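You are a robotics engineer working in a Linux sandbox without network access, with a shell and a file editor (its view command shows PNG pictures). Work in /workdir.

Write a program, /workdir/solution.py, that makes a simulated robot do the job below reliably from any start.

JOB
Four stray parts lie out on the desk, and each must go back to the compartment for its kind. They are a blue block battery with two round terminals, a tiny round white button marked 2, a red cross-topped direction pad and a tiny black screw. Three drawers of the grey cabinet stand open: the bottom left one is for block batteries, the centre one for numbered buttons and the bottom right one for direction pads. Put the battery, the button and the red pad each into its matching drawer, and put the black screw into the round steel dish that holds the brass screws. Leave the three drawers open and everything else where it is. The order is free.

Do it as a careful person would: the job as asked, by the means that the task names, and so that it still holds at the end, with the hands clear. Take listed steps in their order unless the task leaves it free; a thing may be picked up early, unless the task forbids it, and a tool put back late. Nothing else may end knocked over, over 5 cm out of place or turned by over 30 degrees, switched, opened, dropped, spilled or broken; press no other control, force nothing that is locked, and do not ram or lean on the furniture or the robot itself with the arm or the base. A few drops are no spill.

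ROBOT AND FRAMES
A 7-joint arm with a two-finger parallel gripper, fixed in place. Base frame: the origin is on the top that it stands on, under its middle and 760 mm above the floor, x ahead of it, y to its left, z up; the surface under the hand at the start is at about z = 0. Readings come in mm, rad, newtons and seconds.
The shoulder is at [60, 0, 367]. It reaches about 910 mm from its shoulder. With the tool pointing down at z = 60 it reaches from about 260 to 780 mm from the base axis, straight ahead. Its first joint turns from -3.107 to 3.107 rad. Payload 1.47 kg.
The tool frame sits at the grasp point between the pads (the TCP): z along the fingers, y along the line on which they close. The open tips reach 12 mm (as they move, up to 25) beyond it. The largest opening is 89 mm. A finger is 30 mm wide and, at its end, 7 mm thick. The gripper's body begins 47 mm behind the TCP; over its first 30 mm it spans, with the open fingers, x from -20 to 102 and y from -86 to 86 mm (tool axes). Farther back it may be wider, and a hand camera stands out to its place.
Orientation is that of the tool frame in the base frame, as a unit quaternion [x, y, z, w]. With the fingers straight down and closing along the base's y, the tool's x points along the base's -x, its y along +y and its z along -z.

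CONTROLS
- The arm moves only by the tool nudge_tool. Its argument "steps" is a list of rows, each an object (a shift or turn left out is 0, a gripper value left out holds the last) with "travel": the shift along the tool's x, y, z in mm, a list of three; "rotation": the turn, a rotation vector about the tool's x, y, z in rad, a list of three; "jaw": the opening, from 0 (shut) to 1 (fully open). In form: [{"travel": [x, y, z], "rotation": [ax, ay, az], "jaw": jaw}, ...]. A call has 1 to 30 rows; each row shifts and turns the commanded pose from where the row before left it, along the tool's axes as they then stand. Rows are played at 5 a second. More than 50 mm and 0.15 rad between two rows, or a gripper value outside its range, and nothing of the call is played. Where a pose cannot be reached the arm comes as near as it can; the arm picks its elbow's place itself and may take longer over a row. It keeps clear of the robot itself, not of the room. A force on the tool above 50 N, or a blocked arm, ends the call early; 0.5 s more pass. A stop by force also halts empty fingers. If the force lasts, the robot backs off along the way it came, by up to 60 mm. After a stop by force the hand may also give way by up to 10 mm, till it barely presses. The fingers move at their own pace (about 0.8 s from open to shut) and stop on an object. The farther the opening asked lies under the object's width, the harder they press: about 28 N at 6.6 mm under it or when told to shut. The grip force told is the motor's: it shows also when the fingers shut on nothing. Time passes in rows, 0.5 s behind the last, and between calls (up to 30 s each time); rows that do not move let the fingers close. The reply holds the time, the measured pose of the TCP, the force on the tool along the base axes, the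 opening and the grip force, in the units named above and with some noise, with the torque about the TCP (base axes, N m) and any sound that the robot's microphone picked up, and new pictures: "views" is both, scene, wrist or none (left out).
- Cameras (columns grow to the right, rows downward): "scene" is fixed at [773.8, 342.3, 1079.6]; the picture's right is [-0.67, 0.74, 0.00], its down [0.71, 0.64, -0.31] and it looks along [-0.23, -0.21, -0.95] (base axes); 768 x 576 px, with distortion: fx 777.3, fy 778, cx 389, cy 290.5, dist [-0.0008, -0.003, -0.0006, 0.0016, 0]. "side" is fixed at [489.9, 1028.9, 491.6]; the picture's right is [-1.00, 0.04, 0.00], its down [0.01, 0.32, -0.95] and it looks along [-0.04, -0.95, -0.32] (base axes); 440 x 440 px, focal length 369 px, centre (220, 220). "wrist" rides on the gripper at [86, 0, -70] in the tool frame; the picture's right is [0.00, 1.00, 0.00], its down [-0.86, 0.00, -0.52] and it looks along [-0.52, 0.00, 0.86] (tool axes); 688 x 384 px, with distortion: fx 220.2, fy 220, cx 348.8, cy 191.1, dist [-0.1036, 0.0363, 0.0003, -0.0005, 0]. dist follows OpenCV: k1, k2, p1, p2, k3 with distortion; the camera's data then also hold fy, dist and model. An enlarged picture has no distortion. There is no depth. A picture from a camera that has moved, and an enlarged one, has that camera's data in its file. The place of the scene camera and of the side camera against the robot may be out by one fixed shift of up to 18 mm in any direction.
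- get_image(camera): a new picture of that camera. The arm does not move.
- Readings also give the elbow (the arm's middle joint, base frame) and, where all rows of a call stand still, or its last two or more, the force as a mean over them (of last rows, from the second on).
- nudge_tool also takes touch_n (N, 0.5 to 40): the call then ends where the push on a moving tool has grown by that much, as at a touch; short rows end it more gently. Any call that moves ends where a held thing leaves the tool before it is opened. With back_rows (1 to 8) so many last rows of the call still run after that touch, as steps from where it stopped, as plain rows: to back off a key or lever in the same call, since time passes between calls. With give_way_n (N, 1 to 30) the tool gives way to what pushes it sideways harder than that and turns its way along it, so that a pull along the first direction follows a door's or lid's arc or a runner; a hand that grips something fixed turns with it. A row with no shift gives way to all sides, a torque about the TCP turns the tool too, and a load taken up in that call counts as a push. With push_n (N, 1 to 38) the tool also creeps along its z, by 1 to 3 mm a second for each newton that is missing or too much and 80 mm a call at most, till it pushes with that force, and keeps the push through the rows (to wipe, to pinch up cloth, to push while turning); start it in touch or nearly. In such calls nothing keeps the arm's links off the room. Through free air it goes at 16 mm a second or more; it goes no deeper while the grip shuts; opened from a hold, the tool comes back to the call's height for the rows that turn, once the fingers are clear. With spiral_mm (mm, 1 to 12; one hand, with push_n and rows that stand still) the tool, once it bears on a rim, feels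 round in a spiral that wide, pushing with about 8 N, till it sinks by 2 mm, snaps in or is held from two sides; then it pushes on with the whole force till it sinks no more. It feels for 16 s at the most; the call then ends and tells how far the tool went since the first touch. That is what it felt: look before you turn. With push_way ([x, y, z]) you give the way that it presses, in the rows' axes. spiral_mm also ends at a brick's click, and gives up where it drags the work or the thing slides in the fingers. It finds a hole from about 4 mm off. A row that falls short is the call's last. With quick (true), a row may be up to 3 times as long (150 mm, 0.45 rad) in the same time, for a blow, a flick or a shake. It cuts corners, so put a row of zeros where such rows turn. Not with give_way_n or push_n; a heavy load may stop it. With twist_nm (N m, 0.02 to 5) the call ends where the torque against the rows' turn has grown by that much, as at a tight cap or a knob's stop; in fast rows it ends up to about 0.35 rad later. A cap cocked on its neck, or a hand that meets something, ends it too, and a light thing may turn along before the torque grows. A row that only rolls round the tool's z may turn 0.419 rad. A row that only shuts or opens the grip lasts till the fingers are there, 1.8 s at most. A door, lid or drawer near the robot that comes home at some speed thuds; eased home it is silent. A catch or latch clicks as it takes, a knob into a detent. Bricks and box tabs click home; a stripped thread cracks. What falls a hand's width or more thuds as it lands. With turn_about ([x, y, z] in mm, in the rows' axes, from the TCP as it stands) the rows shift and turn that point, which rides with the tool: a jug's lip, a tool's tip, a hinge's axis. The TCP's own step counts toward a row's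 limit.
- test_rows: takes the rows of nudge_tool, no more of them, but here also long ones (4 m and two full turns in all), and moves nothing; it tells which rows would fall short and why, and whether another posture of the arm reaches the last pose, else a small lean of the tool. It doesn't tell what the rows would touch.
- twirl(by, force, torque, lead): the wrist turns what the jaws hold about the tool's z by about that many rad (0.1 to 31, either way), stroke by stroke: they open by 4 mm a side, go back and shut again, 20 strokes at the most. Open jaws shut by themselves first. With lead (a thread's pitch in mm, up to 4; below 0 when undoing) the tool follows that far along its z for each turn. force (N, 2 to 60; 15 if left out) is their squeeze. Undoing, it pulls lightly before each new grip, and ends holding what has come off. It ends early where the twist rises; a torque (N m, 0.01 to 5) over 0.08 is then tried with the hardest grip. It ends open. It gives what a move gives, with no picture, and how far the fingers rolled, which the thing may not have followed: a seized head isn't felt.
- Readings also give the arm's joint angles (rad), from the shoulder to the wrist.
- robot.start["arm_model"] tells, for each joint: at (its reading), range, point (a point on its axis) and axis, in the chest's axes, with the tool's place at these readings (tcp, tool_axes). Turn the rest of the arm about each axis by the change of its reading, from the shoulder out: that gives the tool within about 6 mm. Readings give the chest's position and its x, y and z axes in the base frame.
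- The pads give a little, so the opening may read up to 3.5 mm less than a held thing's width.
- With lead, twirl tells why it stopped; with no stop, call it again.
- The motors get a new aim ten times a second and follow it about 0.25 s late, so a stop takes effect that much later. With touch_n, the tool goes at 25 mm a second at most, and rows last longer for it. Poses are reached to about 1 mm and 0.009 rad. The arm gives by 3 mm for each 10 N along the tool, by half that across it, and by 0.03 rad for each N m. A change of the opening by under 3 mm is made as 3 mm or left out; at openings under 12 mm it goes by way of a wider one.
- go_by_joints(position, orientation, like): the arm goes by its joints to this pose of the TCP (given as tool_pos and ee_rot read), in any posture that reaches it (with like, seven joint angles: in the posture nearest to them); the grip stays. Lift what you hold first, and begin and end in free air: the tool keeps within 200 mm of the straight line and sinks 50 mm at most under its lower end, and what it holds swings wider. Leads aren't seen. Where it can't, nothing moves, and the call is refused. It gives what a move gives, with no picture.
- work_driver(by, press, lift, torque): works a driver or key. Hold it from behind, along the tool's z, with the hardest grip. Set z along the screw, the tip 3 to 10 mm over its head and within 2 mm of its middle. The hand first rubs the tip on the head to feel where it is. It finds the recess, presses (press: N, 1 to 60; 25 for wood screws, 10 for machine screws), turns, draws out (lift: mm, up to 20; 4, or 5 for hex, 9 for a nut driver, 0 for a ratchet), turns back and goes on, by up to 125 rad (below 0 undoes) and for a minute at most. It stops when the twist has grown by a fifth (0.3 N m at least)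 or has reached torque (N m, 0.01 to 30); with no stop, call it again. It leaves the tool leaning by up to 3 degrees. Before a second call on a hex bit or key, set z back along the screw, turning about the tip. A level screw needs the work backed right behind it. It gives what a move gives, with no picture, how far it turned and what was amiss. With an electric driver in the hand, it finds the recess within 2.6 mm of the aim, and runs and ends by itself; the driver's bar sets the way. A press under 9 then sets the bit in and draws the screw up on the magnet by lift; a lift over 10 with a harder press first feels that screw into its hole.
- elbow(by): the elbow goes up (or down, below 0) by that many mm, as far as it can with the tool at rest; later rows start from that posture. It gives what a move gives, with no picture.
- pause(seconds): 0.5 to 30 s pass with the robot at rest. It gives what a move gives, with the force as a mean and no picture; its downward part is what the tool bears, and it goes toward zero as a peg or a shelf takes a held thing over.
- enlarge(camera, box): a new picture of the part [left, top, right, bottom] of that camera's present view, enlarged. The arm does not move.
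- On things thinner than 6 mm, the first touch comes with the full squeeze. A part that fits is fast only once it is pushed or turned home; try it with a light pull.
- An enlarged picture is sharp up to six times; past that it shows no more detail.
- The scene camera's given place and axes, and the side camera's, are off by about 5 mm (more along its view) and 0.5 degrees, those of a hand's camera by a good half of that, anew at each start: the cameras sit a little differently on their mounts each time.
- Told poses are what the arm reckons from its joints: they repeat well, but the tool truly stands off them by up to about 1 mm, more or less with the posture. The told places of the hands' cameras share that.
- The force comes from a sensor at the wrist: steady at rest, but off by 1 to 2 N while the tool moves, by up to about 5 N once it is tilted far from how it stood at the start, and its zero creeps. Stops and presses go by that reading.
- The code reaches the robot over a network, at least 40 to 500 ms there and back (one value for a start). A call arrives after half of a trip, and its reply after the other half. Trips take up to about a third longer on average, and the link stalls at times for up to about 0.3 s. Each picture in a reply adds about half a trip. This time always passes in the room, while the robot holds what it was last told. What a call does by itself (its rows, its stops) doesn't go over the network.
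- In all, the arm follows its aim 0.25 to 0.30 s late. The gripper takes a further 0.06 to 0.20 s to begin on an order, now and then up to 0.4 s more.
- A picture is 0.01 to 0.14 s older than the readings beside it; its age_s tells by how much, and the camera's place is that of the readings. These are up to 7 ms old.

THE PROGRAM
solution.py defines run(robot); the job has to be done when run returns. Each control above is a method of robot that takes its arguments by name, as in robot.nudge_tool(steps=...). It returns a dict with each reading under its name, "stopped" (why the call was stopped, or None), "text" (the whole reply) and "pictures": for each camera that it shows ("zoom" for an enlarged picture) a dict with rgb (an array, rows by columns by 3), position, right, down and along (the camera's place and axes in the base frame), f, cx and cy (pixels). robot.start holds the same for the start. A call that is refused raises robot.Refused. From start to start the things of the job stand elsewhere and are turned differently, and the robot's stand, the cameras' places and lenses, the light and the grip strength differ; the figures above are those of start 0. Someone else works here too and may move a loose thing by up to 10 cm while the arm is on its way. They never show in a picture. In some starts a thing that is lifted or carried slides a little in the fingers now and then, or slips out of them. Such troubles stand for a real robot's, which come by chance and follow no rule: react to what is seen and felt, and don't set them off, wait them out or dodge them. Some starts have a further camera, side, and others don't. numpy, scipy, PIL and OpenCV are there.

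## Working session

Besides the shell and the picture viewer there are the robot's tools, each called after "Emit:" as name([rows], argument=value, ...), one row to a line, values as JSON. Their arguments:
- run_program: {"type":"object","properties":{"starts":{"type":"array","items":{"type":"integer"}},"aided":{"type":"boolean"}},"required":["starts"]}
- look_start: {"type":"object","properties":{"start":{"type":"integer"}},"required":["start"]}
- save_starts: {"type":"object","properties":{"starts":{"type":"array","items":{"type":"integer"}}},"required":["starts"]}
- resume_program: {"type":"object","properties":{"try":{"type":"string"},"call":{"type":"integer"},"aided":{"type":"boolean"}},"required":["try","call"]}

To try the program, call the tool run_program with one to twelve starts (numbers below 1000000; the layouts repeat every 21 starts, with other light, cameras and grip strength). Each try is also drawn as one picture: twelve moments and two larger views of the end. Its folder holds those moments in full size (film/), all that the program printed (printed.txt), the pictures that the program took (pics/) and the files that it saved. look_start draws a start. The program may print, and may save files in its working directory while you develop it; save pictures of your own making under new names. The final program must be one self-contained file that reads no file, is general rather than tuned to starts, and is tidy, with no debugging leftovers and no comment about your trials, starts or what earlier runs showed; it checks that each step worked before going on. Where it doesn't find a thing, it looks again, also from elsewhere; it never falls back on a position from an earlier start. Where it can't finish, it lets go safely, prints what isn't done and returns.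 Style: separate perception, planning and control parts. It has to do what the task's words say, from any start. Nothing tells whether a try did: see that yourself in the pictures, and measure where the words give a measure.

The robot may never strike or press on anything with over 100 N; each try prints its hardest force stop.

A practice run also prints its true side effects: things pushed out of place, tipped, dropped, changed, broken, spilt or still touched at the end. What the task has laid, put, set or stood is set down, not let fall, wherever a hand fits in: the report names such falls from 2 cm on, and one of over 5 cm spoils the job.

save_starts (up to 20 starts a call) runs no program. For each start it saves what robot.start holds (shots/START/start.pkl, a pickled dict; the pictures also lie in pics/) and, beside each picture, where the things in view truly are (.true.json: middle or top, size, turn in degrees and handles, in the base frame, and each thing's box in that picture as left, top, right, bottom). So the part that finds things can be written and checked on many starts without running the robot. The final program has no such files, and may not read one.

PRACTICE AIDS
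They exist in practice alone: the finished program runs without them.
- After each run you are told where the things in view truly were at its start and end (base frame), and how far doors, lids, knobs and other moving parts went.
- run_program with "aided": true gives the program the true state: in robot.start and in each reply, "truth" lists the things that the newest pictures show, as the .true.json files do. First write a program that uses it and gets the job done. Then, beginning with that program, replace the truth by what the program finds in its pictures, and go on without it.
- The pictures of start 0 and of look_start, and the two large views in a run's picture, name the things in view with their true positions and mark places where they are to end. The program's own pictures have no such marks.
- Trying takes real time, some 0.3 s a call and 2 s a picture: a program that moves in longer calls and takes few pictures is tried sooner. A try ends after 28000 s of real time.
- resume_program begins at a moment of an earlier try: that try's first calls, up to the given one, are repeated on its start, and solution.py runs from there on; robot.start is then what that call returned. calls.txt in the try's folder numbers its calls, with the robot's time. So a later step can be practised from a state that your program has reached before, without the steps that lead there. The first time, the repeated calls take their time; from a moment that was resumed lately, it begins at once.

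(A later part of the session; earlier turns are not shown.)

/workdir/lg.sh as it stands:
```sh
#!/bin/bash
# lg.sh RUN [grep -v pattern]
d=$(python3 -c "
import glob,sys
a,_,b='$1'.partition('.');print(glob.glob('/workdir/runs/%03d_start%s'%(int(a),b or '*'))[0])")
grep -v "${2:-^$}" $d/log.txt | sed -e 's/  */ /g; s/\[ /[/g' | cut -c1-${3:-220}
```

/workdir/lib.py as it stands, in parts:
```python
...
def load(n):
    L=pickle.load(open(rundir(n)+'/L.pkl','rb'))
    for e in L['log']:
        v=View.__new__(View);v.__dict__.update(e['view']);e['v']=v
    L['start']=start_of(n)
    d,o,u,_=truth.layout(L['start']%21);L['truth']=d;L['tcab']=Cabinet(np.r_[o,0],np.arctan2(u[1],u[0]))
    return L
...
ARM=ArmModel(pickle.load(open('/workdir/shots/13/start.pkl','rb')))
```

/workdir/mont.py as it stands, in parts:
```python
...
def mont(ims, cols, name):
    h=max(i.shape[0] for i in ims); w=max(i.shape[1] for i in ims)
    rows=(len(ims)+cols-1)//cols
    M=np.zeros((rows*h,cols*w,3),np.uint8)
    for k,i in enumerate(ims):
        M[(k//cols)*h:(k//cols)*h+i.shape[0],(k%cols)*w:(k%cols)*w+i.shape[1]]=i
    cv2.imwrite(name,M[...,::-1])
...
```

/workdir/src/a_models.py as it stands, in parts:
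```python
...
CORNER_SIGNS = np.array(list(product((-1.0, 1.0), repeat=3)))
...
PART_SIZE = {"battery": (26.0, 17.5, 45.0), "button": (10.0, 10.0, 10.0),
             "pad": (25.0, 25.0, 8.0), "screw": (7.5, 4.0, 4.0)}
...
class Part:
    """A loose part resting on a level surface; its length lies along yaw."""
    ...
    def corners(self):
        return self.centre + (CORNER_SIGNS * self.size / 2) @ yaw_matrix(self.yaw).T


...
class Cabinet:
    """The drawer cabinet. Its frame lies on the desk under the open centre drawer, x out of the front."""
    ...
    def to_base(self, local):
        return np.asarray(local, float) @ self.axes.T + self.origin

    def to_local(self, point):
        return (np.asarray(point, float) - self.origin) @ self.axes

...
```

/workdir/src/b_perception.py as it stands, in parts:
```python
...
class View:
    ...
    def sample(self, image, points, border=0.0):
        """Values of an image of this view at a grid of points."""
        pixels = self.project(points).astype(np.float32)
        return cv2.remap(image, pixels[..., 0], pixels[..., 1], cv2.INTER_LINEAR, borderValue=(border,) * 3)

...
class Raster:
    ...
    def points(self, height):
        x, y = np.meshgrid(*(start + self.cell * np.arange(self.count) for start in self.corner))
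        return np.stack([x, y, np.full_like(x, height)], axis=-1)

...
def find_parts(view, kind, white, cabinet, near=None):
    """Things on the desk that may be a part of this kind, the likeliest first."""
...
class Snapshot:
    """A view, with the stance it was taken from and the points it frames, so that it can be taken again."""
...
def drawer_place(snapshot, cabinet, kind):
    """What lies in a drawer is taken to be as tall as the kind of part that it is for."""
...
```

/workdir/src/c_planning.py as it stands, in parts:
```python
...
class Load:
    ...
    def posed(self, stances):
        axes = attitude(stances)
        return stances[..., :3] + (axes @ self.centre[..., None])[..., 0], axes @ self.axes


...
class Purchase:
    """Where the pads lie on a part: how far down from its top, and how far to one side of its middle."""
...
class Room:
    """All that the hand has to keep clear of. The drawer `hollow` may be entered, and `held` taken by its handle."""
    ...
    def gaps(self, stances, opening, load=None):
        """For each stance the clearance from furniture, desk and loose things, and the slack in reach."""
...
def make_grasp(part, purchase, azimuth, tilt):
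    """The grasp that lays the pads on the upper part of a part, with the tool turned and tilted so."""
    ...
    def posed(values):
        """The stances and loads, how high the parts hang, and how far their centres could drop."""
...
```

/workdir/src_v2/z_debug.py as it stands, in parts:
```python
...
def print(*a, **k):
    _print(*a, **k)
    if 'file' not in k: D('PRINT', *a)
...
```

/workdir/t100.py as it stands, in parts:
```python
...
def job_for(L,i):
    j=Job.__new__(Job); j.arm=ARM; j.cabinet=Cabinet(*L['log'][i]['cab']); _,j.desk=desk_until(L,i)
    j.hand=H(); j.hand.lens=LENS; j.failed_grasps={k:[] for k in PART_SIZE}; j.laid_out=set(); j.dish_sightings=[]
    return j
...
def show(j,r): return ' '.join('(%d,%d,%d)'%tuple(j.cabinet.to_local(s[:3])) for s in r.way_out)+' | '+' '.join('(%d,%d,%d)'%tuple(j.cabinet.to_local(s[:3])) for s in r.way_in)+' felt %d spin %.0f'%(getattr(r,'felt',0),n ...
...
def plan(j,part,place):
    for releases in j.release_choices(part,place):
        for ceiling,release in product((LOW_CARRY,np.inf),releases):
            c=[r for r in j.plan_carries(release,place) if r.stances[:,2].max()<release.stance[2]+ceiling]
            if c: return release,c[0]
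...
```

Emit:
run_program(starts=[117,121,125,118,123,119])

```text
start 117: the program ran to its end; ended at 242 s after 93 calls; force stops 0; side effects: none; picture: runs/044_start117/film.png
truly, at the start (base frame, mm): block battery middle [141.0, 451.0, 24.0], turned -65.0 degrees; bottom left spares cabinet drawer inside top [472.0, 401.0, 12.0], turned -90.0 degrees; face button middle [239.0, 117.0, 5.0], turned 62.0 degrees; middle middle spares cabinet drawer inside top [472.0, 285.0, 89.0], turned -90.0 degrees; red direction pad middle [293.0, 167.0, 4.0], turned -141.0 degrees; bottom right spares cabinet drawer inside top [472.0, 169.0, 12.0], turned -90.0 degrees; screw dish middle [61.0, -249.0, 12.0], turned -89.0 degrees; top left spares cabinet drawer middle [590.0, 401.0, 184.0], slid to 0.0 (shut 0.0, open 125.0); top middle spares cabinet drawer middle [590.0, 285.0, 184.0], slid to 0.0 (shut 0.0, open 125.0); face button middle [432.0, 307.0, 94.0], turned -90.0 degrees; middle middle spares cabinet drawer middle [470.0, 285.0, 107.0], slid to 120.0 (shut 0.0, open 125.0); face button middle [472.0, 307.0, 94.0], turned -90.0 degrees; face button middle [472.0, 263.0, 94.0], turned -90.0 degrees; black spare shell middle [577.0, 230.0, 620.0], turned -90.0 degrees; middle left spares cabinet drawer middle [590.0, 401.0, 107.0], slid to 0.0 (shut 0.0, open 125.0); top right spares cabinet drawer middle [590.0, 169.0, 184.0], slid to 0.0 (shut 0.0, open 125.0)
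truly, at the end (base frame, mm): block battery middle [309.0, 340.0, 24.0], turned -124.0 degrees; bottom left spares cabinet drawer inside top [471.0, 401.0, 12.0], turned -90.0 degrees; face button middle [239.0, 117.0, 5.0], turned 62.0 degrees; middle middle spares cabinet drawer inside top [472.0, 285.0, 89.0], turned -90.0 degrees; red direction pad middle [293.0, 167.0, 4.0], turned -141.0 degrees; bottom right spares cabinet drawer inside top [472.0, 169.0, 12.0], turned -90.0 degrees; screw dish middle [61.0, -249.0, 12.0], turned -89.0 degrees; block battery middle [431.0, 423.0, 36.0], turned -91.0 degrees; bottom left spares cabinet drawer middle [470.0, 401.0, 30.0], slid to 120.2 (shut 0.0, open 125.0); face button middle [432.0, 307.0, 94.0], turned -90.0 degrees; face button middle [472.0, 307.0, 94.0], turned -90.0 degrees; top left spares cabinet drawer middle [590.0, 401.0, 184.0], slid to 0.0 (shut 0.0, open 125.0); middle middle spares cabinet drawer middle [470.0, 285.0, 107.0], slid to 120.0 (shut 0.0, open 125.0); middle left spares cabinet drawer middle [590.0, 401.0, 107.0], slid to 0.0 (shut 0.0, open 125.0); face button middle [472.0, 263.0, 94.0], turned -90.0 degrees; top middle spares cabinet drawer middle [590.0, 285.0, 184.0], slid to 0.0 (shut 0.0, open 125.0)
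truly, parts that move: top left spares cabinet drawer slides from 0 (shut) to 125 (open) mm: 0 at the start, 0 to 0 on the way, 0 at the end; top middle spares cabinet drawer slides from 0 (shut) to 125 (open) mm: 0 at the start, 0 to 0 on the way, 0 at the end; middle middle spares cabinet drawer slides from 0 (shut) to 125 (open) mm: 120 at the start, 120 to 120 on the way, 120 at the end; middle left spares cabinet drawer slides from 0 (shut) to 125 (open) mm: 0 at the start, 0 to 0 on the way, 0 at the end; top right spares cabinet drawer slides from 0 (shut) to 125 (open) mm: 0 at the start, 0 to 0 on the way, 0 at the end; bottom right spares cabinet drawer slides from 0 (shut) to 125 (open) mm: 120 at the start, 120 to 120 on the way, 120 at the end; bottom left spares cabinet drawer slides from 0 (shut) to 125 (open) mm: 120 at the start, 120 to 120.2 on the way, 120.2 at the end; left trigger turns from 0 (shut) to 18 (open) degrees: -0 at the start, -0 to -0 on the way, -0 at the end
battery: the part slipped out of the fingers
Traceback (most recent call last):
  File "solution.py", line 2348, in run
    try: _run(Spy(robot))
         ~~~~^^^^^^^^^^^^
  File "solution.py", line 2282, in run
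    job.do()
    ~~~~~~^^
  File "solution.py", line 2274, in do
    self.work_on(kind)
    ~~~~~~~~~~~~^^^^^^
  File "solution.py", line 2258, in work_on
    if self.put_away(kind):
       ~~~~~~~~~~~~~^^^^^^
  File "solution.py", line 2245, in put_away
    del self.unchecked_places[kind]
        ~~~~~~~~~~~~~~~~~~~~~^^^^^^
KeyError: 'battery'

cpu 58

start 121: the program ran to its end; ended at 538 s after 207 calls; force stops 0; side effects: none; picture: runs/044_start121/film.png
truly, at the start (base frame, mm): block battery middle [258.0, 455.0, 24.0], turned 55.0 degrees; bottom left spares cabinet drawer inside top [471.0, 401.0, 12.0], turned -90.0 degrees; face button middle [203.0, 104.0, 5.0], turned -158.0 degrees; middle middle spares cabinet drawer inside top [471.0, 285.0, 89.0], turned -90.0 degrees; red direction pad middle [254.0, 115.0, 4.0], turned 171.0 degrees; bottom right spares cabinet drawer inside top [471.0, 169.0, 12.0], turned -90.0 degrees; screw dish middle [114.0, -232.0, 12.0], turned -15.0 degrees; blue spare shell middle [577.0, 40.0, 620.0], turned -90.0 degrees; black spare shell middle [577.0, 230.0, 620.0], turned -90.0 degrees; isopropyl alcohol spray trigger middle [574.0, -143.0, 180.0], turned to -0.0 degrees (shut 0.0, open 20.0); top right spares cabinet drawer middle [590.0, 169.0, 184.0], slid to 0.0 (shut 0.0, open 125.0); cell charger plug middle [688.0, -30.0, 140.0], turned -90.0 degrees; middle right spares cabinet drawer middle [590.0, 169.0, 107.0], slid to 0.0 (shut 0.0, open 125.0); top middle spares cabinet drawer middle [590.0, 285.0, 184.0], slid to 0.0 (shut 0.0, open 125.0)
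truly, at the end (base frame, mm): block battery middle [455.0, 385.0, 36.0], turned -49.0 degrees; bottom left spares cabinet drawer inside top [472.0, 401.0, 12.0], turned -90.0 degrees; face button middle [476.0, 284.0, 94.0], turned -14.0 degrees; middle middle spares cabinet drawer inside top [471.0, 285.0, 89.0], turned -90.0 degrees; red direction pad middle [450.0, 177.0, 20.0], turned -7.0 degrees; bottom right spares cabinet drawer inside top [471.0, 169.0, 12.0], turned -90.0 degrees; small screw middle [113.0, -235.0, 16.0], turned 148.0 degrees; screw dish middle [114.0, -232.0, 12.0], turned -15.0 degrees; brass screw middle [125.0, -248.0, 16.0], turned 169.0 degrees; brass screw middle [109.0, -242.0, 16.0], turned -81.0 degrees; brass screw middle [120.0, -220.0, 16.0], turned 39.0 degrees; brass screw middle [103.0, -218.0, 16.0], turned -31.0 degrees; pouch battery middle [297.0, -305.0, 13.0], turned -62.0 degrees; grey-faced rumble motor middle [289.0, -332.0, 12.0], turned -86.0 degrees; silver-faced rumble motor middle [311.0, -281.0, 12.0], turned -94.0 degrees; opened game controller middle [341.0, -321.0, 32.0], turned -107.0 degrees
truly, parts that move: isopropyl alcohol spray trigger turns from 0 (shut) to 20 (open) degrees: -0 at the start, -0 to -0 on the way, -0 at the end; top right spares cabinet drawer slides from 0 (shut) to 125 (open) mm: 0 at the start, 0 to 0 on the way, 0 at the end; middle right spares cabinet drawer slides from 0 (shut) to 125 (open) mm: 0 at the start, 0 to 0 on the way, 0 at the end; top middle spares cabinet drawer slides from 0 (shut) to 125 (open) mm: 0 at the start, 0 to 0 on the way, 0 at the end; left trigger turns from 0 (shut) to 18 (open) degrees: -0 at the start, -0 to -0 on the way, -0 at the end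; right trigger turns from 0 (shut) to 18 (open) degrees: -0 at the start, -0 to -0 on the way, -0 at the end; left bumper button slides from 0 (shut) to 1 (open) mm: -0 at the start, -0 to -0 on the way, -0 at the end; charge key slides from 0 (shut) to 2 (open) mm: -0 at the start, -0 to -0 on the way, -0 at the end
battery: put away
button: put away
pad: put away
screw: put away
all four parts are put away
cpu 89

start 125: the program ran to its end; ended at 654 s after 246 calls; force stops 0; side effects: none; picture: runs/044_start125/film.png
truly, at the start (base frame, mm): block battery middle [474.0, 349.0, 24.0], turned -89.0 degrees; bottom left spares cabinet drawer inside top [829.0, 233.0, 12.0], turned -135.0 degrees; face button middle [392.0, 178.0, 5.0], turned 84.0 degrees; middle middle spares cabinet drawer inside top [747.0, 151.0, 89.0], turned -135.0 degrees; red direction pad middle [472.0, 173.0, 4.0], turned -137.0 degrees; bottom right spares cabinet drawer inside top [665.0, 69.0, 12.0], turned -135.0 degrees; screw dish middle [221.0, 140.0, 12.0], turned -172.0 degrees; repair card middle [396.0, 495.0, 0.0], turned -135.0 degrees; rubber stamp middle [509.0, 608.0, 39.0], turned -135.0 degrees
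truly, at the end (base frame, mm): block battery middle [786.0, 259.0, 36.0], turned -141.0 degrees; bottom left spares cabinet drawer inside top [829.0, 233.0, 12.0], turned -135.0 degrees; face button middle [724.0, 175.0, 94.0], turned -121.0 degrees; middle middle spares cabinet drawer inside top [747.0, 151.0, 89.0], turned -135.0 degrees; red direction pad middle [657.0, 76.0, 16.0], turned -14.0 degrees; bottom right spares cabinet drawer inside top [665.0, 69.0, 12.0], turned -135.0 degrees; small screw middle [229.0, 142.0, 16.0], turned 122.0 degrees; screw dish middle [221.0, 140.0, 12.0], turned -172.0 degrees; brass screw middle [236.0, 131.0, 16.0], turned 172.0 degrees; white cell pack middle [476.0, 93.0, 5.0], turned -132.0 degrees; blue pry tool middle [326.0, -85.0, 4.0], turned -128.0 degrees; blue cell pack middle [508.0, 66.0, 5.0], turned -140.0 degrees
truly, parts that move: isopropyl alcohol spray trigger turns from 0 (shut) to 20 (open) degrees: -0 at the start, -0 to -0 on the way, -0 at the end; top right spares cabinet drawer slides from 0 (shut) to 125 (open) mm: 0 at the start, 0 to 0 on the way, 0 at the end; charge key slides from 0 (shut) to 2 (open) mm: -0 at the start, -0 to -0 on the way, -0 at the end; bottom right spares cabinet drawer slides from 0 (shut) to 125 (open) mm: 120 at the start, 120 to 120 on the way, 120 at the end; store key slides from 0 (shut) to 2 (open) mm: -0 at the start, -0 to -0 on the way, -0 at the end; middle middle spares cabinet drawer slides from 0 (shut) to 125 (open) mm: 120 at the start, 120 to 120 on the way, 120 at the end; top middle spares cabinet drawer slides from 0 (shut) to 125 (open) mm: 0 at the start, 0 to 0 on the way, 0 at the end; bottom left spares cabinet drawer slides from 0 (shut)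 to 125 (open) mm: 120 at the start, 120 to 120.3 on the way, 120.3 at the end
battery: the part slipped out of the fingers
battery: it cannot be carried straight from where it lies
battery: put away
button: the part slipped out of the fingers
button: the arm was stopped (stopped in row 1: the held thing left the tool; the commanded pose is now the measured one)
button: put away
pad: put away
screw: put away
all four parts are put away
cpu 156

start 118: the program ran to its end; ended at 598 s after 220 calls; force stops 0; side effects: none; picture: runs/044_start118/film.png
truly, at the start (base frame, mm): block battery middle [665.0, 72.0, 24.0], turned 1.0 degrees; face button middle [501.0, 163.0, 5.0], turned 170.0 degrees; middle middle spares cabinet drawer inside top [712.0, 45.0, 89.0], turned -135.0 degrees; red direction pad middle [430.0, 44.0, 4.0], turned -172.0 degrees; bottom right spares cabinet drawer inside top [630.0, -37.0, 12.0], turned -135.0 degrees; screw dish middle [301.0, 62.0, 12.0], turned -3.0 degrees; soda crystals tub middle [465.0, -352.0, 664.0], turned -135.0 degrees; isopropyl alcohol spray trigger middle [482.0, -330.0, 180.0], turned to -0.0 degrees (shut 0.0, open 20.0); top right spares cabinet drawer middle [713.0, -121.0, 184.0], slid to 0.0 (shut 0.0, open 125.0); white cell pack middle [441.0, -13.0, 5.0], turned -132.0 degrees; blue cell pack middle [473.0, -40.0, 5.0], turned -140.0 degrees
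truly, at the end (base frame, mm): block battery middle [800.0, 137.0, 36.0], turned 145.0 degrees; face button middle [696.0, 58.0, 94.0], turned -141.0 degrees; red direction pad middle [611.0, -25.0, 16.0], turned 162.0 degrees; small screw middle [285.0, 57.0, 16.0], turned 96.0 degrees; screw dish middle [301.0, 62.0, 12.0], turned -3.0 degrees; brass screw middle [304.0, 75.0, 16.0], turned 50.0 degrees; brass screw middle [288.0, 74.0, 16.0], turned -20.0 degrees; brass screw middle [298.0, 53.0, 16.0], turned -62.0 degrees; brass screw middle [315.0, 49.0, 16.0], turned -180.0 degrees; white cell pack middle [441.0, -13.0, 5.0], turned -132.0 degrees; blue cell pack middle [473.0, -40.0, 5.0], turned -140.0 degrees; black cell pack middle [506.0, -67.0, 5.0], turned -129.0 degrees; blue pry tool middle [291.0, -191.0, 4.0], turned -128.0 degrees; repair card middle [361.0, 389.0, 0.0], turned -135.0 degrees; silver-faced rumble motor middle [198.0, -242.0, 12.0], turned -139.0 degrees; bottom right spares cabinet drawer middle [629.0, -36.0, 30.0], slid to 120.0 (shut 0.0, open 125.0)
truly, parts that move: isopropyl alcohol spray trigger turns from 0 (shut) to 20 (open) degrees: -0 at the start, -0 to -0 on the way, -0 at the end; top right spares cabinet drawer slides from 0 (shut) to 125 (open) mm: 0 at the start, 0 to 0 on the way, 0 at the end; middle middle spares cabinet drawer slides from 0 (shut) to 125 (open) mm: 120 at the start, 120 to 120 on the way, 120 at the end; bottom right spares cabinet drawer slides from 0 (shut) to 125 (open) mm: 120 at the start, 120 to 120 on the way, 120 at the end; middle right spares cabinet drawer slides from 0 (shut) to 125 (open) mm: 0 at the start, 0 to 0 on the way, 0 at the end; charge key slides from 0 (shut) to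 2 (open) mm: -0 at the start, -0 to -0 on the way, -0 at the end; top middle spares cabinet drawer slides from 0 (shut) to 125 (open) mm: 0 at the start, 0 to 0 on the way, 0 at the end; bottom left spares cabinet drawer slides from 0 (shut) to 125 (open) mm: 120 at the start, 120 to 120.1 on the way, 120.1 at the end
battery: it cannot be carried straight from where it lies
battery: put away
button: the fingers closed to 0.0 mm instead of 10 mm
button: put away
pad: put away
screw: put away
all four parts are put away
cpu 138

start 123: the program ran to its end; ended at 754 s after 304 calls; force stops 0; side effects: none; picture: runs/044_start123/film.png
truly, at the start (base frame, mm): block battery middle [689.0, 17.0, 24.0], turned -74.0 degrees; face button middle [498.0, 161.0, 5.0], turned 136.0 degrees; middle middle spares cabinet drawer inside top [712.0, 45.0, 89.0], turned -135.0 degrees; red direction pad middle [460.0, 61.0, 4.0], turned 39.0 degrees; bottom right spares cabinet drawer inside top [630.0, -37.0, 12.0], turned -135.0 degrees; screw dish middle [279.0, 184.0, 12.0], turned -56.0 degrees; white cell pack middle [441.0, -13.0, 5.0], turned -132.0 degrees; blue cell pack middle [473.0, -40.0, 5.0], turned -140.0 degrees; black cell pack middle [506.0, -67.0, 5.0], turned -129.0 degrees; middle middle spares cabinet drawer middle [711.0, 46.0, 107.0], slid to 120.0 (shut 0.0, open 125.0); top right spares cabinet drawer middle [713.0, -121.0, 184.0], slid to 0.0 (shut 0.0, open 125.0); bottom right spares cabinet drawer middle [629.0, -36.0, 30.0], slid to 120.0 (shut 0.0, open 125.0)
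truly, at the end (base frame, mm): block battery middle [799.0, 138.0, 36.0], turned -33.0 degrees; face button middle [687.0, 69.0, 94.0], turned -135.0 degrees; red direction pad middle [611.0, -15.0, 20.0], turned 151.0 degrees; small screw middle [289.0, 183.0, 16.0], turned -146.0 degrees; screw dish middle [279.0, 184.0, 12.0], turned -56.0 degrees; brass screw middle [291.0, 189.0, 16.0], turned -2.0 degrees; brass screw middle [280.0, 202.0, 16.0], turned -72.0 degrees; brass screw middle [268.0, 180.0, 16.0], turned -122.0 degrees; brass screw middle [277.0, 165.0, 16.0], turned 128.0 degrees; repair card middle [361.0, 389.0, 0.0], turned -135.0 degrees; white cell pack middle [441.0, -13.0, 5.0], turned -132.0 degrees; open ink pad middle [530.0, 417.0, 6.0], turned -135.0 degrees; rubber stamp middle [474.0, 502.0, 39.0], turned -135.0 degrees; blue cell pack middle [473.0, -40.0, 5.0], turned -140.0 degrees; black cell pack middle [506.0, -67.0, 5.0], turned -129.0 degrees; bottom right spares cabinet drawer middle [628.0, -35.0, 30.0], slid to 120.7 (shut 0.0, open 125.0)
truly, parts that move: middle middle spares cabinet drawer slides from 0 (shut) to 125 (open) mm: 120 at the start, 11.6 to 120 on the way, 118.3 at the end; top right spares cabinet drawer slides from 0 (shut) to 125 (open) mm: 0 at the start, 0 to 0 on the way, 0 at the end; bottom right spares cabinet drawer slides from 0 (shut) to 125 (open) mm: 120 at the start, 11.5 to 120.7 on the way, 120.7 at the end; middle right spares cabinet drawer slides from 0 (shut) to 125 (open) mm: 0 at the start, 0 to 0 on the way, 0 at the end; isopropyl alcohol spray trigger turns from 0 (shut) to 20 (open) degrees: -0 at the start, -0 to -0 on the way, -0 at the end; charge key slides from 0 (shut)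 to 2 (open) mm: -0 at the start, -0 to -0 on the way, -0 at the end; top middle spares cabinet drawer slides from 0 (shut) to 125 (open) mm: 0 at the start, 0 to 0 on the way, 0 at the end; bottom left spares cabinet drawer slides from 0 (shut) to 125 (open) mm: 120 at the start, 120 to 120 on the way, 120 at the end
battery: it cannot be carried straight from where it lies
battery: put away
button: put away
pad: the fingers closed to 0.0 mm instead of 25 mm
pad: put away
screw: put away
all four parts are put away
cpu 157

start 119: the program ran to its end; ended at 383 s after 173 calls; force stops 0; side effects: none; picture: runs/044_start119/film.png
truly, at the start (base frame, mm): block battery middle [667.0, 113.0, 24.0], turned 13.0 degrees; bottom left spares cabinet drawer inside top [829.0, 162.0, 12.0], turned -135.0 degrees; face button middle [381.0, 165.0, 5.0], turned 26.0 degrees; middle middle spares cabinet drawer inside top [747.0, 80.0, 89.0], turned -135.0 degrees; red direction pad middle [494.0, 127.0, 4.0], turned -18.0 degrees; bottom right spares cabinet drawer inside top [665.0, -2.0, 12.0], turned -135.0 degrees; screw dish middle [177.0, 139.0, 12.0], turned -108.0 degrees
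truly, at the end (base frame, mm): block battery middle [828.0, 184.0, 36.0], turned 42.0 degrees; bottom left spares cabinet drawer inside top [829.0, 163.0, 12.0], turned -135.0 degrees; face button middle [730.0, 99.0, 94.0], turned 34.0 degrees; middle middle spares cabinet drawer inside top [747.0, 80.0, 89.0], turned -135.0 degrees; red direction pad middle [636.0, 14.0, 16.0], turned 55.0 degrees; bottom right spares cabinet drawer inside top [665.0, -2.0, 12.0], turned -135.0 degrees; small screw middle [177.0, 145.0, 16.0], turned -84.0 degrees; screw dish middle [177.0, 139.0, 12.0], turned -108.0 degrees; brass screw middle [192.0, 149.0, 16.0], turned -124.0 degrees; brass screw middle [189.0, 133.0, 16.0], turned -54.0 degrees; brass screw middle [168.0, 145.0, 16.0], turned -174.0 degrees; brass screw middle [161.0, 129.0, 16.0], turned 76.0 degrees; repair card middle [396.0, 424.0, 0.0], turned -135.0 degrees; white cell pack middle [476.0, 22.0, 5.0], turned -132.0 degrees; blue cell pack middle [508.0, -5.0, 5.0], turned -140.0 degrees; blue pry tool middle [326.0, -156.0, 4.0], turned -128.0 degrees
truly, parts that move: top right spares cabinet drawer slides from 0 (shut) to 125 (open) mm: 0 at the start, 0 to 0 on the way, 0 at the end; bottom right spares cabinet drawer slides from 0 (shut) to 125 (open) mm: 120 at the start, 120 to 120 on the way, 120 at the end; isopropyl alcohol spray trigger turns from 0 (shut) to 20 (open) degrees: -0 at the start, -0 to -0 on the way, -0 at the end; charge key slides from 0 (shut) to 2 (open) mm: -0 at the start, -0 to -0 on the way, -0 at the end; middle middle spares cabinet drawer slides from 0 (shut) to 125 (open) mm: 120 at the start, 120 to 120 on the way, 120 at the end; top middle spares cabinet drawer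 slides from 0 (shut) to 125 (open) mm: 0 at the start, 0 to 0 on the way, 0 at the end; bottom left spares cabinet drawer slides from 0 (shut) to 125 (open) mm: 120 at the start, 120 to 120.1 on the way, 120.1 at the end; top left spares cabinet drawer slides from 0 (shut) to 125 (open) mm: 0 at the start, 0 to 0 on the way, 0 at the end
battery: put away
button: put away
pad: put away
screw: put away
all four parts are put away
cpu 80
```

```bash
cd /workdir && ./lg.sh 44.117 | tail -32; echo ------; ./lg.sh 44.125 | grep -n -B9 -A6 "PRINT.*\(slipped\|stopped\)" | cut -c1-210
```

```text
 #66 nudge 3 [410.1 -137.9 156.4] w 42.4 F [0.2 0.1 0. ] q [1.8 0.1 -0.2 2.4 0. 0.6 1.3] 
 #67 nudge 23 [387.6 -143.3 156.4] w 42.4 F [-0.1 -0.3 -0.3] q [1.6 0.2 -0.1 2.3 -0.1 0.8 -0.4] 
 #68 nudge 23 [365.8 -149.3 156.4] w 42.4 F [-0.4 0.4 0.4] q [1.5 0.1 0. 2.5 -0.7 0.5 -1.4] 
 #69 nudge 4 [354.3 -155.2 124.4] w 42.1 F [-0.5 0.3 0.5] q [1.6 0.3 -0.1 2.4 -0.8 0.4 -1.3] 
LOOK 14 look_again f 612 eye [453. -112. 162.] [205. 0. -20.]
 find_parts [Part(battery [143.4 452. ] yaw 115 h 45 q 1.00)] 0.2s
 look_again Part(battery [143.4 452. ] yaw 115 h 45 q 1.00) 0.3s
 #71 nudge 10 4.0 [333.9 -164.1 69.3] w 42.4 F [-0.6 0.3 0.7] q [1.6 0.5 -0.2 2.3 -1. 0.3 -1.2] 
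 #72 nudge 7 2.5 [333.1 -165.6 62.5] w 42.4 F [-0.6 0.5 0.5] q [1.6 0.5 -0.2 2.3 -1. 0.3 -1.2] 
 #73 nudge 1 [333.1 -165.7 62.6] w 26.5 F [-0.6 0.6 0.8] q [1.6 0.5 -0.2 2.3 -1. 0.3 -1.2] 
 #74 nudge 5 [333.2 -165.7 95. ] w 26.5 F [-0.8 0.6 0.3] q [1.6 0.4 -0.1 2.4 -0.9 0.3 -1.3] 
 #75 nudge 14 [268.6 -33.2 92.5] w 26.5 F [-1. 0.1 -0.2] q [1.5 0.2 -0.3 2.6 -0.9 0.4 -0.9] 
 #76 nudge 14 [128.4 -65.7 92.1] w 26.5 F [-1.1 -0.3 -0.6] q [1.3 0.5 -0.3 2.2 -0.4 0.6 -1. ] 
 #77 nudge 7 [129.8 -64.5 156.1] w 26.5 F [-1.1 -0.2 -0.7] q [1.3 0.3 -0.3 2.2 -0.4 0.8 -1.1] 
 #78 nudge 6 [82.9 -89.6 156.3] w 26.5 F [-1. -0.3 -0.7] q [1.2 0.4 -0.3 2.1 -0.3 0.8 -1.2] 
 #79 nudge 9 3.5 [40.1 -115.2 155.1] w 26.5 F [-1. -0.5 -0.7] q [1.2 0.5 -0.3 1.9 -0.3 0.8 -1.3] 
 #80 nudge 14 3.5 [33.2 -114.1 118. ] w 26.5 F [-0.9 -0.2 -0.5] q [1.2 0.6 -0.3 1.9 -0.3 0.8 -1.3] stopped in row 8: the force on the tool changed by as much as was asked; the commanded pos 
 #81 nudge 5 [40.3 -114.9 156.8] w 26.5 F [-1.1 -0.3 -1.1] q [1.2 0.5 -0.3 1.9 -0.3 0.8 -1.2] 
 #82 nudge 6 [82.4 -90. 155.7] w 26.5 F [-0.8 0. -0.7] q [1.2 0.4 -0.3 2. -0.3 0.8 -1.2] 
 #83 nudge 6 [129.2 -63.7 155.6] w 26.5 F [-0.9 -0.3 -0.8] q [1.3 0.3 -0.3 2.2 -0.4 0.7 -1.1] 
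 #84 nudge 7 [128.7 -66.4 92.1] w 26.5 F [-1. -0.2 -0.6] q [1.3 0.5 -0.3 2.2 -0.4 0.6 -1. ] 
 #85 nudge 14 [197.5 -50.5 93.4] w 0.0 F [-0.5 -0.2 0.1] q [1.4 0.3 -0.3 2.5 -0.6 0.5 -1. ] stopped in row 7: the held thing left the tool; the commanded pose is now the measured one 
 #86 nudge 1 [197.2 -50.4 93.4] w 0.0 F [-0.9 0. -0.1] q [1.4 0.3 -0.3 2.5 -0.6 0.5 -1. ] 
PRINT battery: the part slipped out of the fingers
 #87 nudge 3 [197.6 -50.4 104.8] w 0.0 F [-0.9 -0.1 -0.3] q [1.4 0.3 -0.3 2.5 -0.6 0.5 -1. ] 
 #88 nudge 1 [197.4 -50.4 104.9] w 88.9 F [-1. -0.2 -0.3] q [1.4 0.3 -0.3 2.5 -0.6 0.5 -1. ] 
 #90 nudge 3 [197.1 -49.8 127.2] w 88.9 F [-0.9 -0.1 -0.2] q [1.4 0.2 -0.3 2.5 -0.6 0.6 -1.1] 
 #91 nudge 26 [130.8 -116. 153.9] w 88.9 F [0.4 -0.1 -0.2] q [1.3 0.4 -0.3 2.1 0.2 0.8 -0. ] 
 #92 nudge 26 [64.5 -180.7 179.6] w 88.9 F [-0.2 -0.1 -0.3] q [1.6 0.7 -0.7 1.7 0.4 1. 1.7] 
LOOK 15 retake f 370 eye [27. -118. 266.] [-56. 0. 10.]
 measure_push -3.00 0.1s
 newcomer_area 0.00 0.0s
------
61-LOOK 12 look_again f 806 eye [358. 28. 220.] [451. 0. 20.]
62- find_parts [Part(battery [473.5 351.4] yaw 91 h 45 q 1.00)] 0.3s
63- look_again Part(battery [473.5 351.4] yaw 91 h 45 q 1.00) 0.3s
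64- #44 nudge 10 4.0 [331.3 55.8 70.1] w 33.2 F [0. -0.2 -0.1] q [0.3 0.6 0.4 2.1 0.4 0.3 -1.4] 
65- #45 nudge 8 2.5 [333.2 55. 62.3] w 33.2 F [-0.2 0. -0.2] q [0.3 0.7 0.4 2.1 0.4 0.2 -1.4] 
66- #46 nudge 1 [332.9 54.6 62.5] w 17.6 F [0.1 0.1 0.4] q [0.3 0.7 0.4 2.1 0.4 0.2 -1.4] 
67- #47 nudge 5 [333.1 55.5 94.9] w 17.6 F [0. 0.1 -0.4] q [0.3 0.6 0.4 2.1 0.4 0.3 -1.3] 
68- #48 nudge 20 [153.2 -45.6 152.6] w 0.0 F [-0.1 0.1 0.2] q [0.5 0.7 -0.1 1.6 0.3 0.5 -0.6] stopped in row 17: the held thing left the tool; the commanded pose is now the measured on 
69- #49 nudge 1 [153.3 -45.6 152.9] w 0.0 F [0. 0.4 0.2] q [0.5 0.7 -0.1 1.6 0.3 0.5 -0.6] 
70:PRINT battery: the part slipped out of the fingers
71- #50 nudge 6 [208. -44.7 164.4] w 0.0 F [0.1 0. 0.2] q [0.6 0.7 -0.1 1.7 0.2 0.5 -0.5] 
72- #51 nudge 1 [208.2 -44.7 164.3] w 88.8 F [0.1 0.1 0.1] q [0.6 0.7 -0.1 1.7 0.2 0.5 -0.5] 
73- #53 nudge 11 [110.4 -54.8 193.9] w 88.8 F [0.1 0.3 0.1] q [0.6 0.9 -0.3 1.2 0.2 1. 0. ] 
74- #54 nudge 4 [61.7 -54.9 193.6] w 88.8 F [-0.1 0.3 0.2] q [0.5 1. -0.3 1. 0.2 1.1 -0.1] 
75-LOOK 13 retake f 399 eye [28. -126. 275.] [377. -1. 7.]
76- measure_push -3.00 0.1s
--
169- #135 nudge 3 [270. 230.8 92.1] w 25.6 F [0. 0. 0.6] q [0.4 0.2 0. 2.6 -0.1 0.3 0. ] 
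170-LOOK 25 look_again f 1030 eye [246. 146. 164.] [28. -0. 0.]
171- find_parts [Part(button [391.6 179.5] yaw 103 h 10 q 1.00)] 0.0s
172- look_again Part(button [391.6 179.5] yaw 103 h 10 q 1.00) 0.1s
173- #137 nudge 10 4.0 [270. 232. 34.] w 25.6 F [0.1 -0.2 0.7] q [0.5 0.5 0. 2.5 -0. 0.1 0. ] 
174- #138 nudge 7 2.5 [269.7 232.7 28.3] w 25.6 F [0.2 0.2 0.5] q [0.5 0.5 -0. 2.5 -0. 0.1 0. ] 
175- #139 nudge 1 [269.7 232.7 28.5] w 9.7 F [0. 0.1 1.1] q [0.5 0.5 -0. 2.5 -0. 0.1 0. ] 
176- #140 nudge 5 [269.8 232.4 60.2] w 9.7 F [-0.1 0.2 0.4] q [0.5 0.4 0. 2.6 -0. 0.2 0. ] 
177- #141 nudge 7 [249.5 165.5 60.7] w 1.7 F [-0.1 0.1 0.5] q [0.5 0.5 0. 2.3 -0. 0.3 0. ] 
178:PRINT button: the part slipped out of the fingers
179- #142 nudge 5 [249.4 165.6 60.8] w 0.0 F [0. 0. 0.7] q [0.5 0.5 0. 2.3 -0. 0.3 0. ] stopped in row 1: the held thing left the tool; the commanded pose is now the measured one 
180:PRINT button: the arm was stopped (stopped in row 1: the held thing left the tool; the commanded pose is now the measured one)
181- #143 nudge 5 [249.5 165.5 95.6] w 0.0 F [-0.1 0.2 0.5] q [0.5 0.4 0. 2.3 -0. 0.4 0. ] 
182- #144 nudge 1 [249.4 165.4 95.4] w 88.8 F [-0.1 0.5 0.4] q [0.5 0.4 0. 2.3 -0. 0.4 0. ] 
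183- #146 nudge 14 [322.9 218.6 390.9] w 88.8 F [0. 0.1 0.4] q [0.5 -0.3 0.1 2.2 0. 1.3 0.1] 
184- #147 go_by 0 [322.6 218.8 389.3] w 88.8 F [-0.2 0.1 0.5] q [0.5 -0.3 0.1 2.2 0. 1.3 -0. ] 
185- straighten None 1.4s
186- #149 nudge 15 [69.5 54.1 251.5] w 88.8 F [-0.2 0.4 0.8] q [0.3 0.4 -0.1 1.7 0. 0.8 0. ] 
```

```bash
cd /workdir && ./lg.sh 44.117 x 400| grep -n "plan_transfer\|fit_cabinet\|measure_mount" ; sed -n 79,82p runs/044_start117/calls.txt | cut -c1-700; ls runs/044_start117 runs/044_start117/film
```

```text
8: fit_cabinet [Cab([473.3 291.1] 179.93), 0.86] 0.1s
16: measure_mount_error [[1.1 2.3 -1.6], 0.99] 0.2s
58: fit_cabinet [Cab([474.5 288.4] 179.74), 0.61] 0.3s
64: fit_cabinet [Cab([471.3 284.3] 180.00), 0.82] 0.3s
68: plan_transfer [Rel(b11 o0 w 26 gtilt -10 gcost 37 at [17. -120. 35.] [-33. -1. -12.] drop 14 h 0 sink 3 hang -3 cost 40), Route([[415, -152, 143], [415, -152, 155], [334, -171, 180], [320, -171, 125]]), Route([[330, -166, 61], [325, -169, 96], [325, -89, 114], [127, -109, 91], [127, -109, 155], [27, -109, 155], [25, -113, 133], [20, -122, 74]])] 11.5s
80: plan_transfer [Rel(b11 o0 w 26 gtilt -20 gcost 30 at [24. -112. 35.] [-43. 1. -20.] drop 14 h 0 sink 4 hang -4 cost 31), Route([[410, -138, 144], [410, -138, 156], [365, -150, 157], [355, -155, 124]]), Route([[334, -164, 63], [334, -164, 95], [269, -32, 93], [130, -64, 92], [130, -64, 156], [82, -90, 156], [40, -114, 156], [26, -114, 75]])] 11.8s
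79 211.3 s nudge_tool
80 213.7 s nudge_tool
81 215.3 s nudge_tool
82 217.1 s nudge_tool
runs/044_start117:
L.pkl
calls.txt
film
film.png
log.txt
pics
printed.txt
solution.py

runs/044_start117/film:
00_0s.png
01_19s.png
02_36s.png
03_47s.png
04_67s.png
05_79s.png
06_107s.png
07_125s.png
08_158s.png
09_189s.png
10_226s.png
11_242s.png
```

```bash
cd /workdir && cat > t104.py <<'E'
from t100 import *
L=load('44.117')
i=[i for i,e in enumerate(L['log']) if e['tag']=='look_into'][0]
cab=Cabinet(*L['log'][i+1]['cab']); e=L['log'][i]
place=drawer_place(Snapshot(e['v'],e['stance'],None),cab,'battery')
part=Part('battery',np.array([143.4,452.,22.5]),np.radians(115),PART_SIZE['battery'])
g=make_grasp(part,Purchase(bite=11.),part.yaw+np.radians(90),np.radians(-20))
print(g.width,cab.to_local(g.stance[:3]))
room=Room(ARM,cab,(place.contents,),place.drawer)
A=np.r_[cab.to_base([40,-114,156]),cab.yaw+np.radians(-43),np.radians(1),np.radians(-20)]
B=np.r_[cab.to_base([26,-114,75]),A[3:]]
S=np.linspace(A,B,12)
print(np.c_[cab.to_local(S[:,:3]),room.gaps(S,g.release_opening,g.load)])
r=place.contents.raster; grid=r.points(57.)
im=np.ascontiguousarray(e['v'].sample(e['v'].rgb.astype(np.float32),grid).astype(np.uint8))
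m=(place.contents.layers[0][1]<0).astype(np.uint8)
im=cv2.resize(im,None,fx=2,fy=2); 
for c in cv2.findContours(m,0,1)[0]: cv2.polylines(im,[c*2],True,(255,255,0),1)
def px(p): return ((p[...,:2]-r.corner)/r.cell*2).astype(np.int32)
for s,col in ((np.r_[cab.to_base([33.2,-114.1,118]),A[3:]],(255,0,0)),(B,(0,255,0))):
    c,ax=g.load.posed(s); P=c+(CORNER_SIGNS*g.load.size/2)@ax.T
    cv2.polylines(im,[cv2.convexHull(px(P))],True,col,1)
T=Part('battery',np.array([431,423,36.]),np.radians(-91),PART_SIZE['battery'])
cv2.polylines(im,[cv2.convexHull(px(T.corners()))],True,(255,0,255),1)
mont([im[200:600,200:600]],1,'v/m.png')
E
python3 t104.py
```

```text
26.0 [ 330.21 -166.57   62.75]
[[  40.   -114.    156.     17.94   93.03   32.03   46.8 ]
 [  38.73 -114.    148.64   19.14   85.67   24.67   46.91]
 [  37.45 -114.    141.27   20.41   78.3    17.3    47.03]
 [  36.18 -114.    133.91   21.31   70.94    9.94   47.14]
 [  34.91 -114.    126.55   18.69   63.58    2.58   47.26]
 [  33.64 -114.    119.18   16.76   56.21   -2.43   47.37]
 [  32.36 -114.    111.82   15.59   48.85   -1.4    47.48]
 [  31.09 -114.    104.45   13.91   41.49    0.34   47.6 ]
 [  29.82 -114.     97.09   13.33   34.12    1.06   47.71]
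 [  28.55 -114.     89.73   11.71   26.76    2.4    47.82]
 [  27.27 -114.     82.36   11.71   19.4     3.42   47.93]
 [  26.   -114.     75.     11.58   12.03    3.73   48.04]]
```

View /workdir/v/m.png

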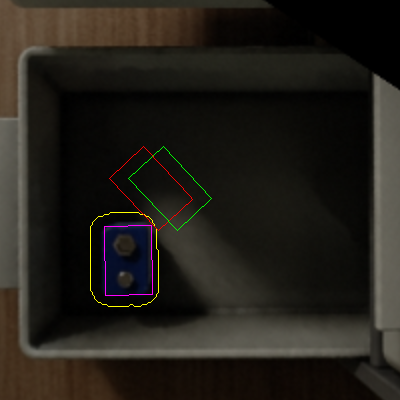

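```bash
cd /workdir && cat > t105.py <<'E'
from t100 import *
L=load('44.117')
i=[i for i,e in enumerate(L['log']) if e['tag']=='look_into'][0]
k=[i for i,e in enumerate(L['log']) if e['tag']=='inspect'][-1]
j=job_for(L,k); cab=j.cabinet; e=L['log'][i]
place=drawer_place(Snapshot(e['v'],e['stance'],None),cab,'battery')
part=find_parts(L['log'][k]['v'],'battery',L['white'],cab)[0]; print(part)
j.left=['battery']; j.sightings={'battery':[part]}
rel,route=plan(j,part,place); print(show(j,route),np.degrees(rel.stance[3:]-[cab.yaw,0,0]))
g=rel.grasp
S=np.linspace(route.way_in[-2],route.way_in[-1],11)
room=j.room(part,[],place.drawer)
print(np.c_[cab.to_local(S[:,:3]),room.gaps(S,g.release_opening,g.load),replace(room,clutter=(place.contents,)).gaps(S,g.release_opening,g.load)[:,2]])
E
python3 t105.py
```

```text
Part(kind='battery', centre=array([139.29, 449.36,  22.5 ]), yaw=np.float64(2.0086171965858246), size=(26.0, 17.5, 45.0), quality=1.0)
(334,-163,62) (334,-163,84) (334,-83,102) (129,-64,92) | (129,-64,156) (82,-90,156) (39,-114,156) (25,-114,75) felt 2 spin -69 [-43.48   1.15 -20.01]
[[  39.78 -114.    156.     18.04   93.     57.04   46.93   32.  ]
 [  38.38 -114.    147.9    19.33   84.9    57.04   47.06   23.9 ]
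 [  36.98 -114.    139.8    20.73   76.8    50.82   47.18   15.8 ]
 [  35.58 -114.    131.7    21.18   68.7    45.58   47.31    7.7 ]
 [  34.18 -114.    123.6    17.77   60.6    41.03   47.43   -0.4 ]
 [  32.78 -114.    115.5    16.76   52.5    35.74   47.55   -1.4 ]
 [  31.38 -114.    107.4    14.18   44.4    32.04   47.68    0.34]
 [  29.98 -114.     99.3    13.57   36.3    23.94   47.8     1.37]
 [  28.58 -114.     91.2    11.75   28.2    15.84   47.92    2.71]
 [  27.18 -114.     83.1    11.75   20.1     7.74   48.04    3.42]
 [  25.78 -114.     75.     11.72   12.     -0.36   48.15    4.45]]
```

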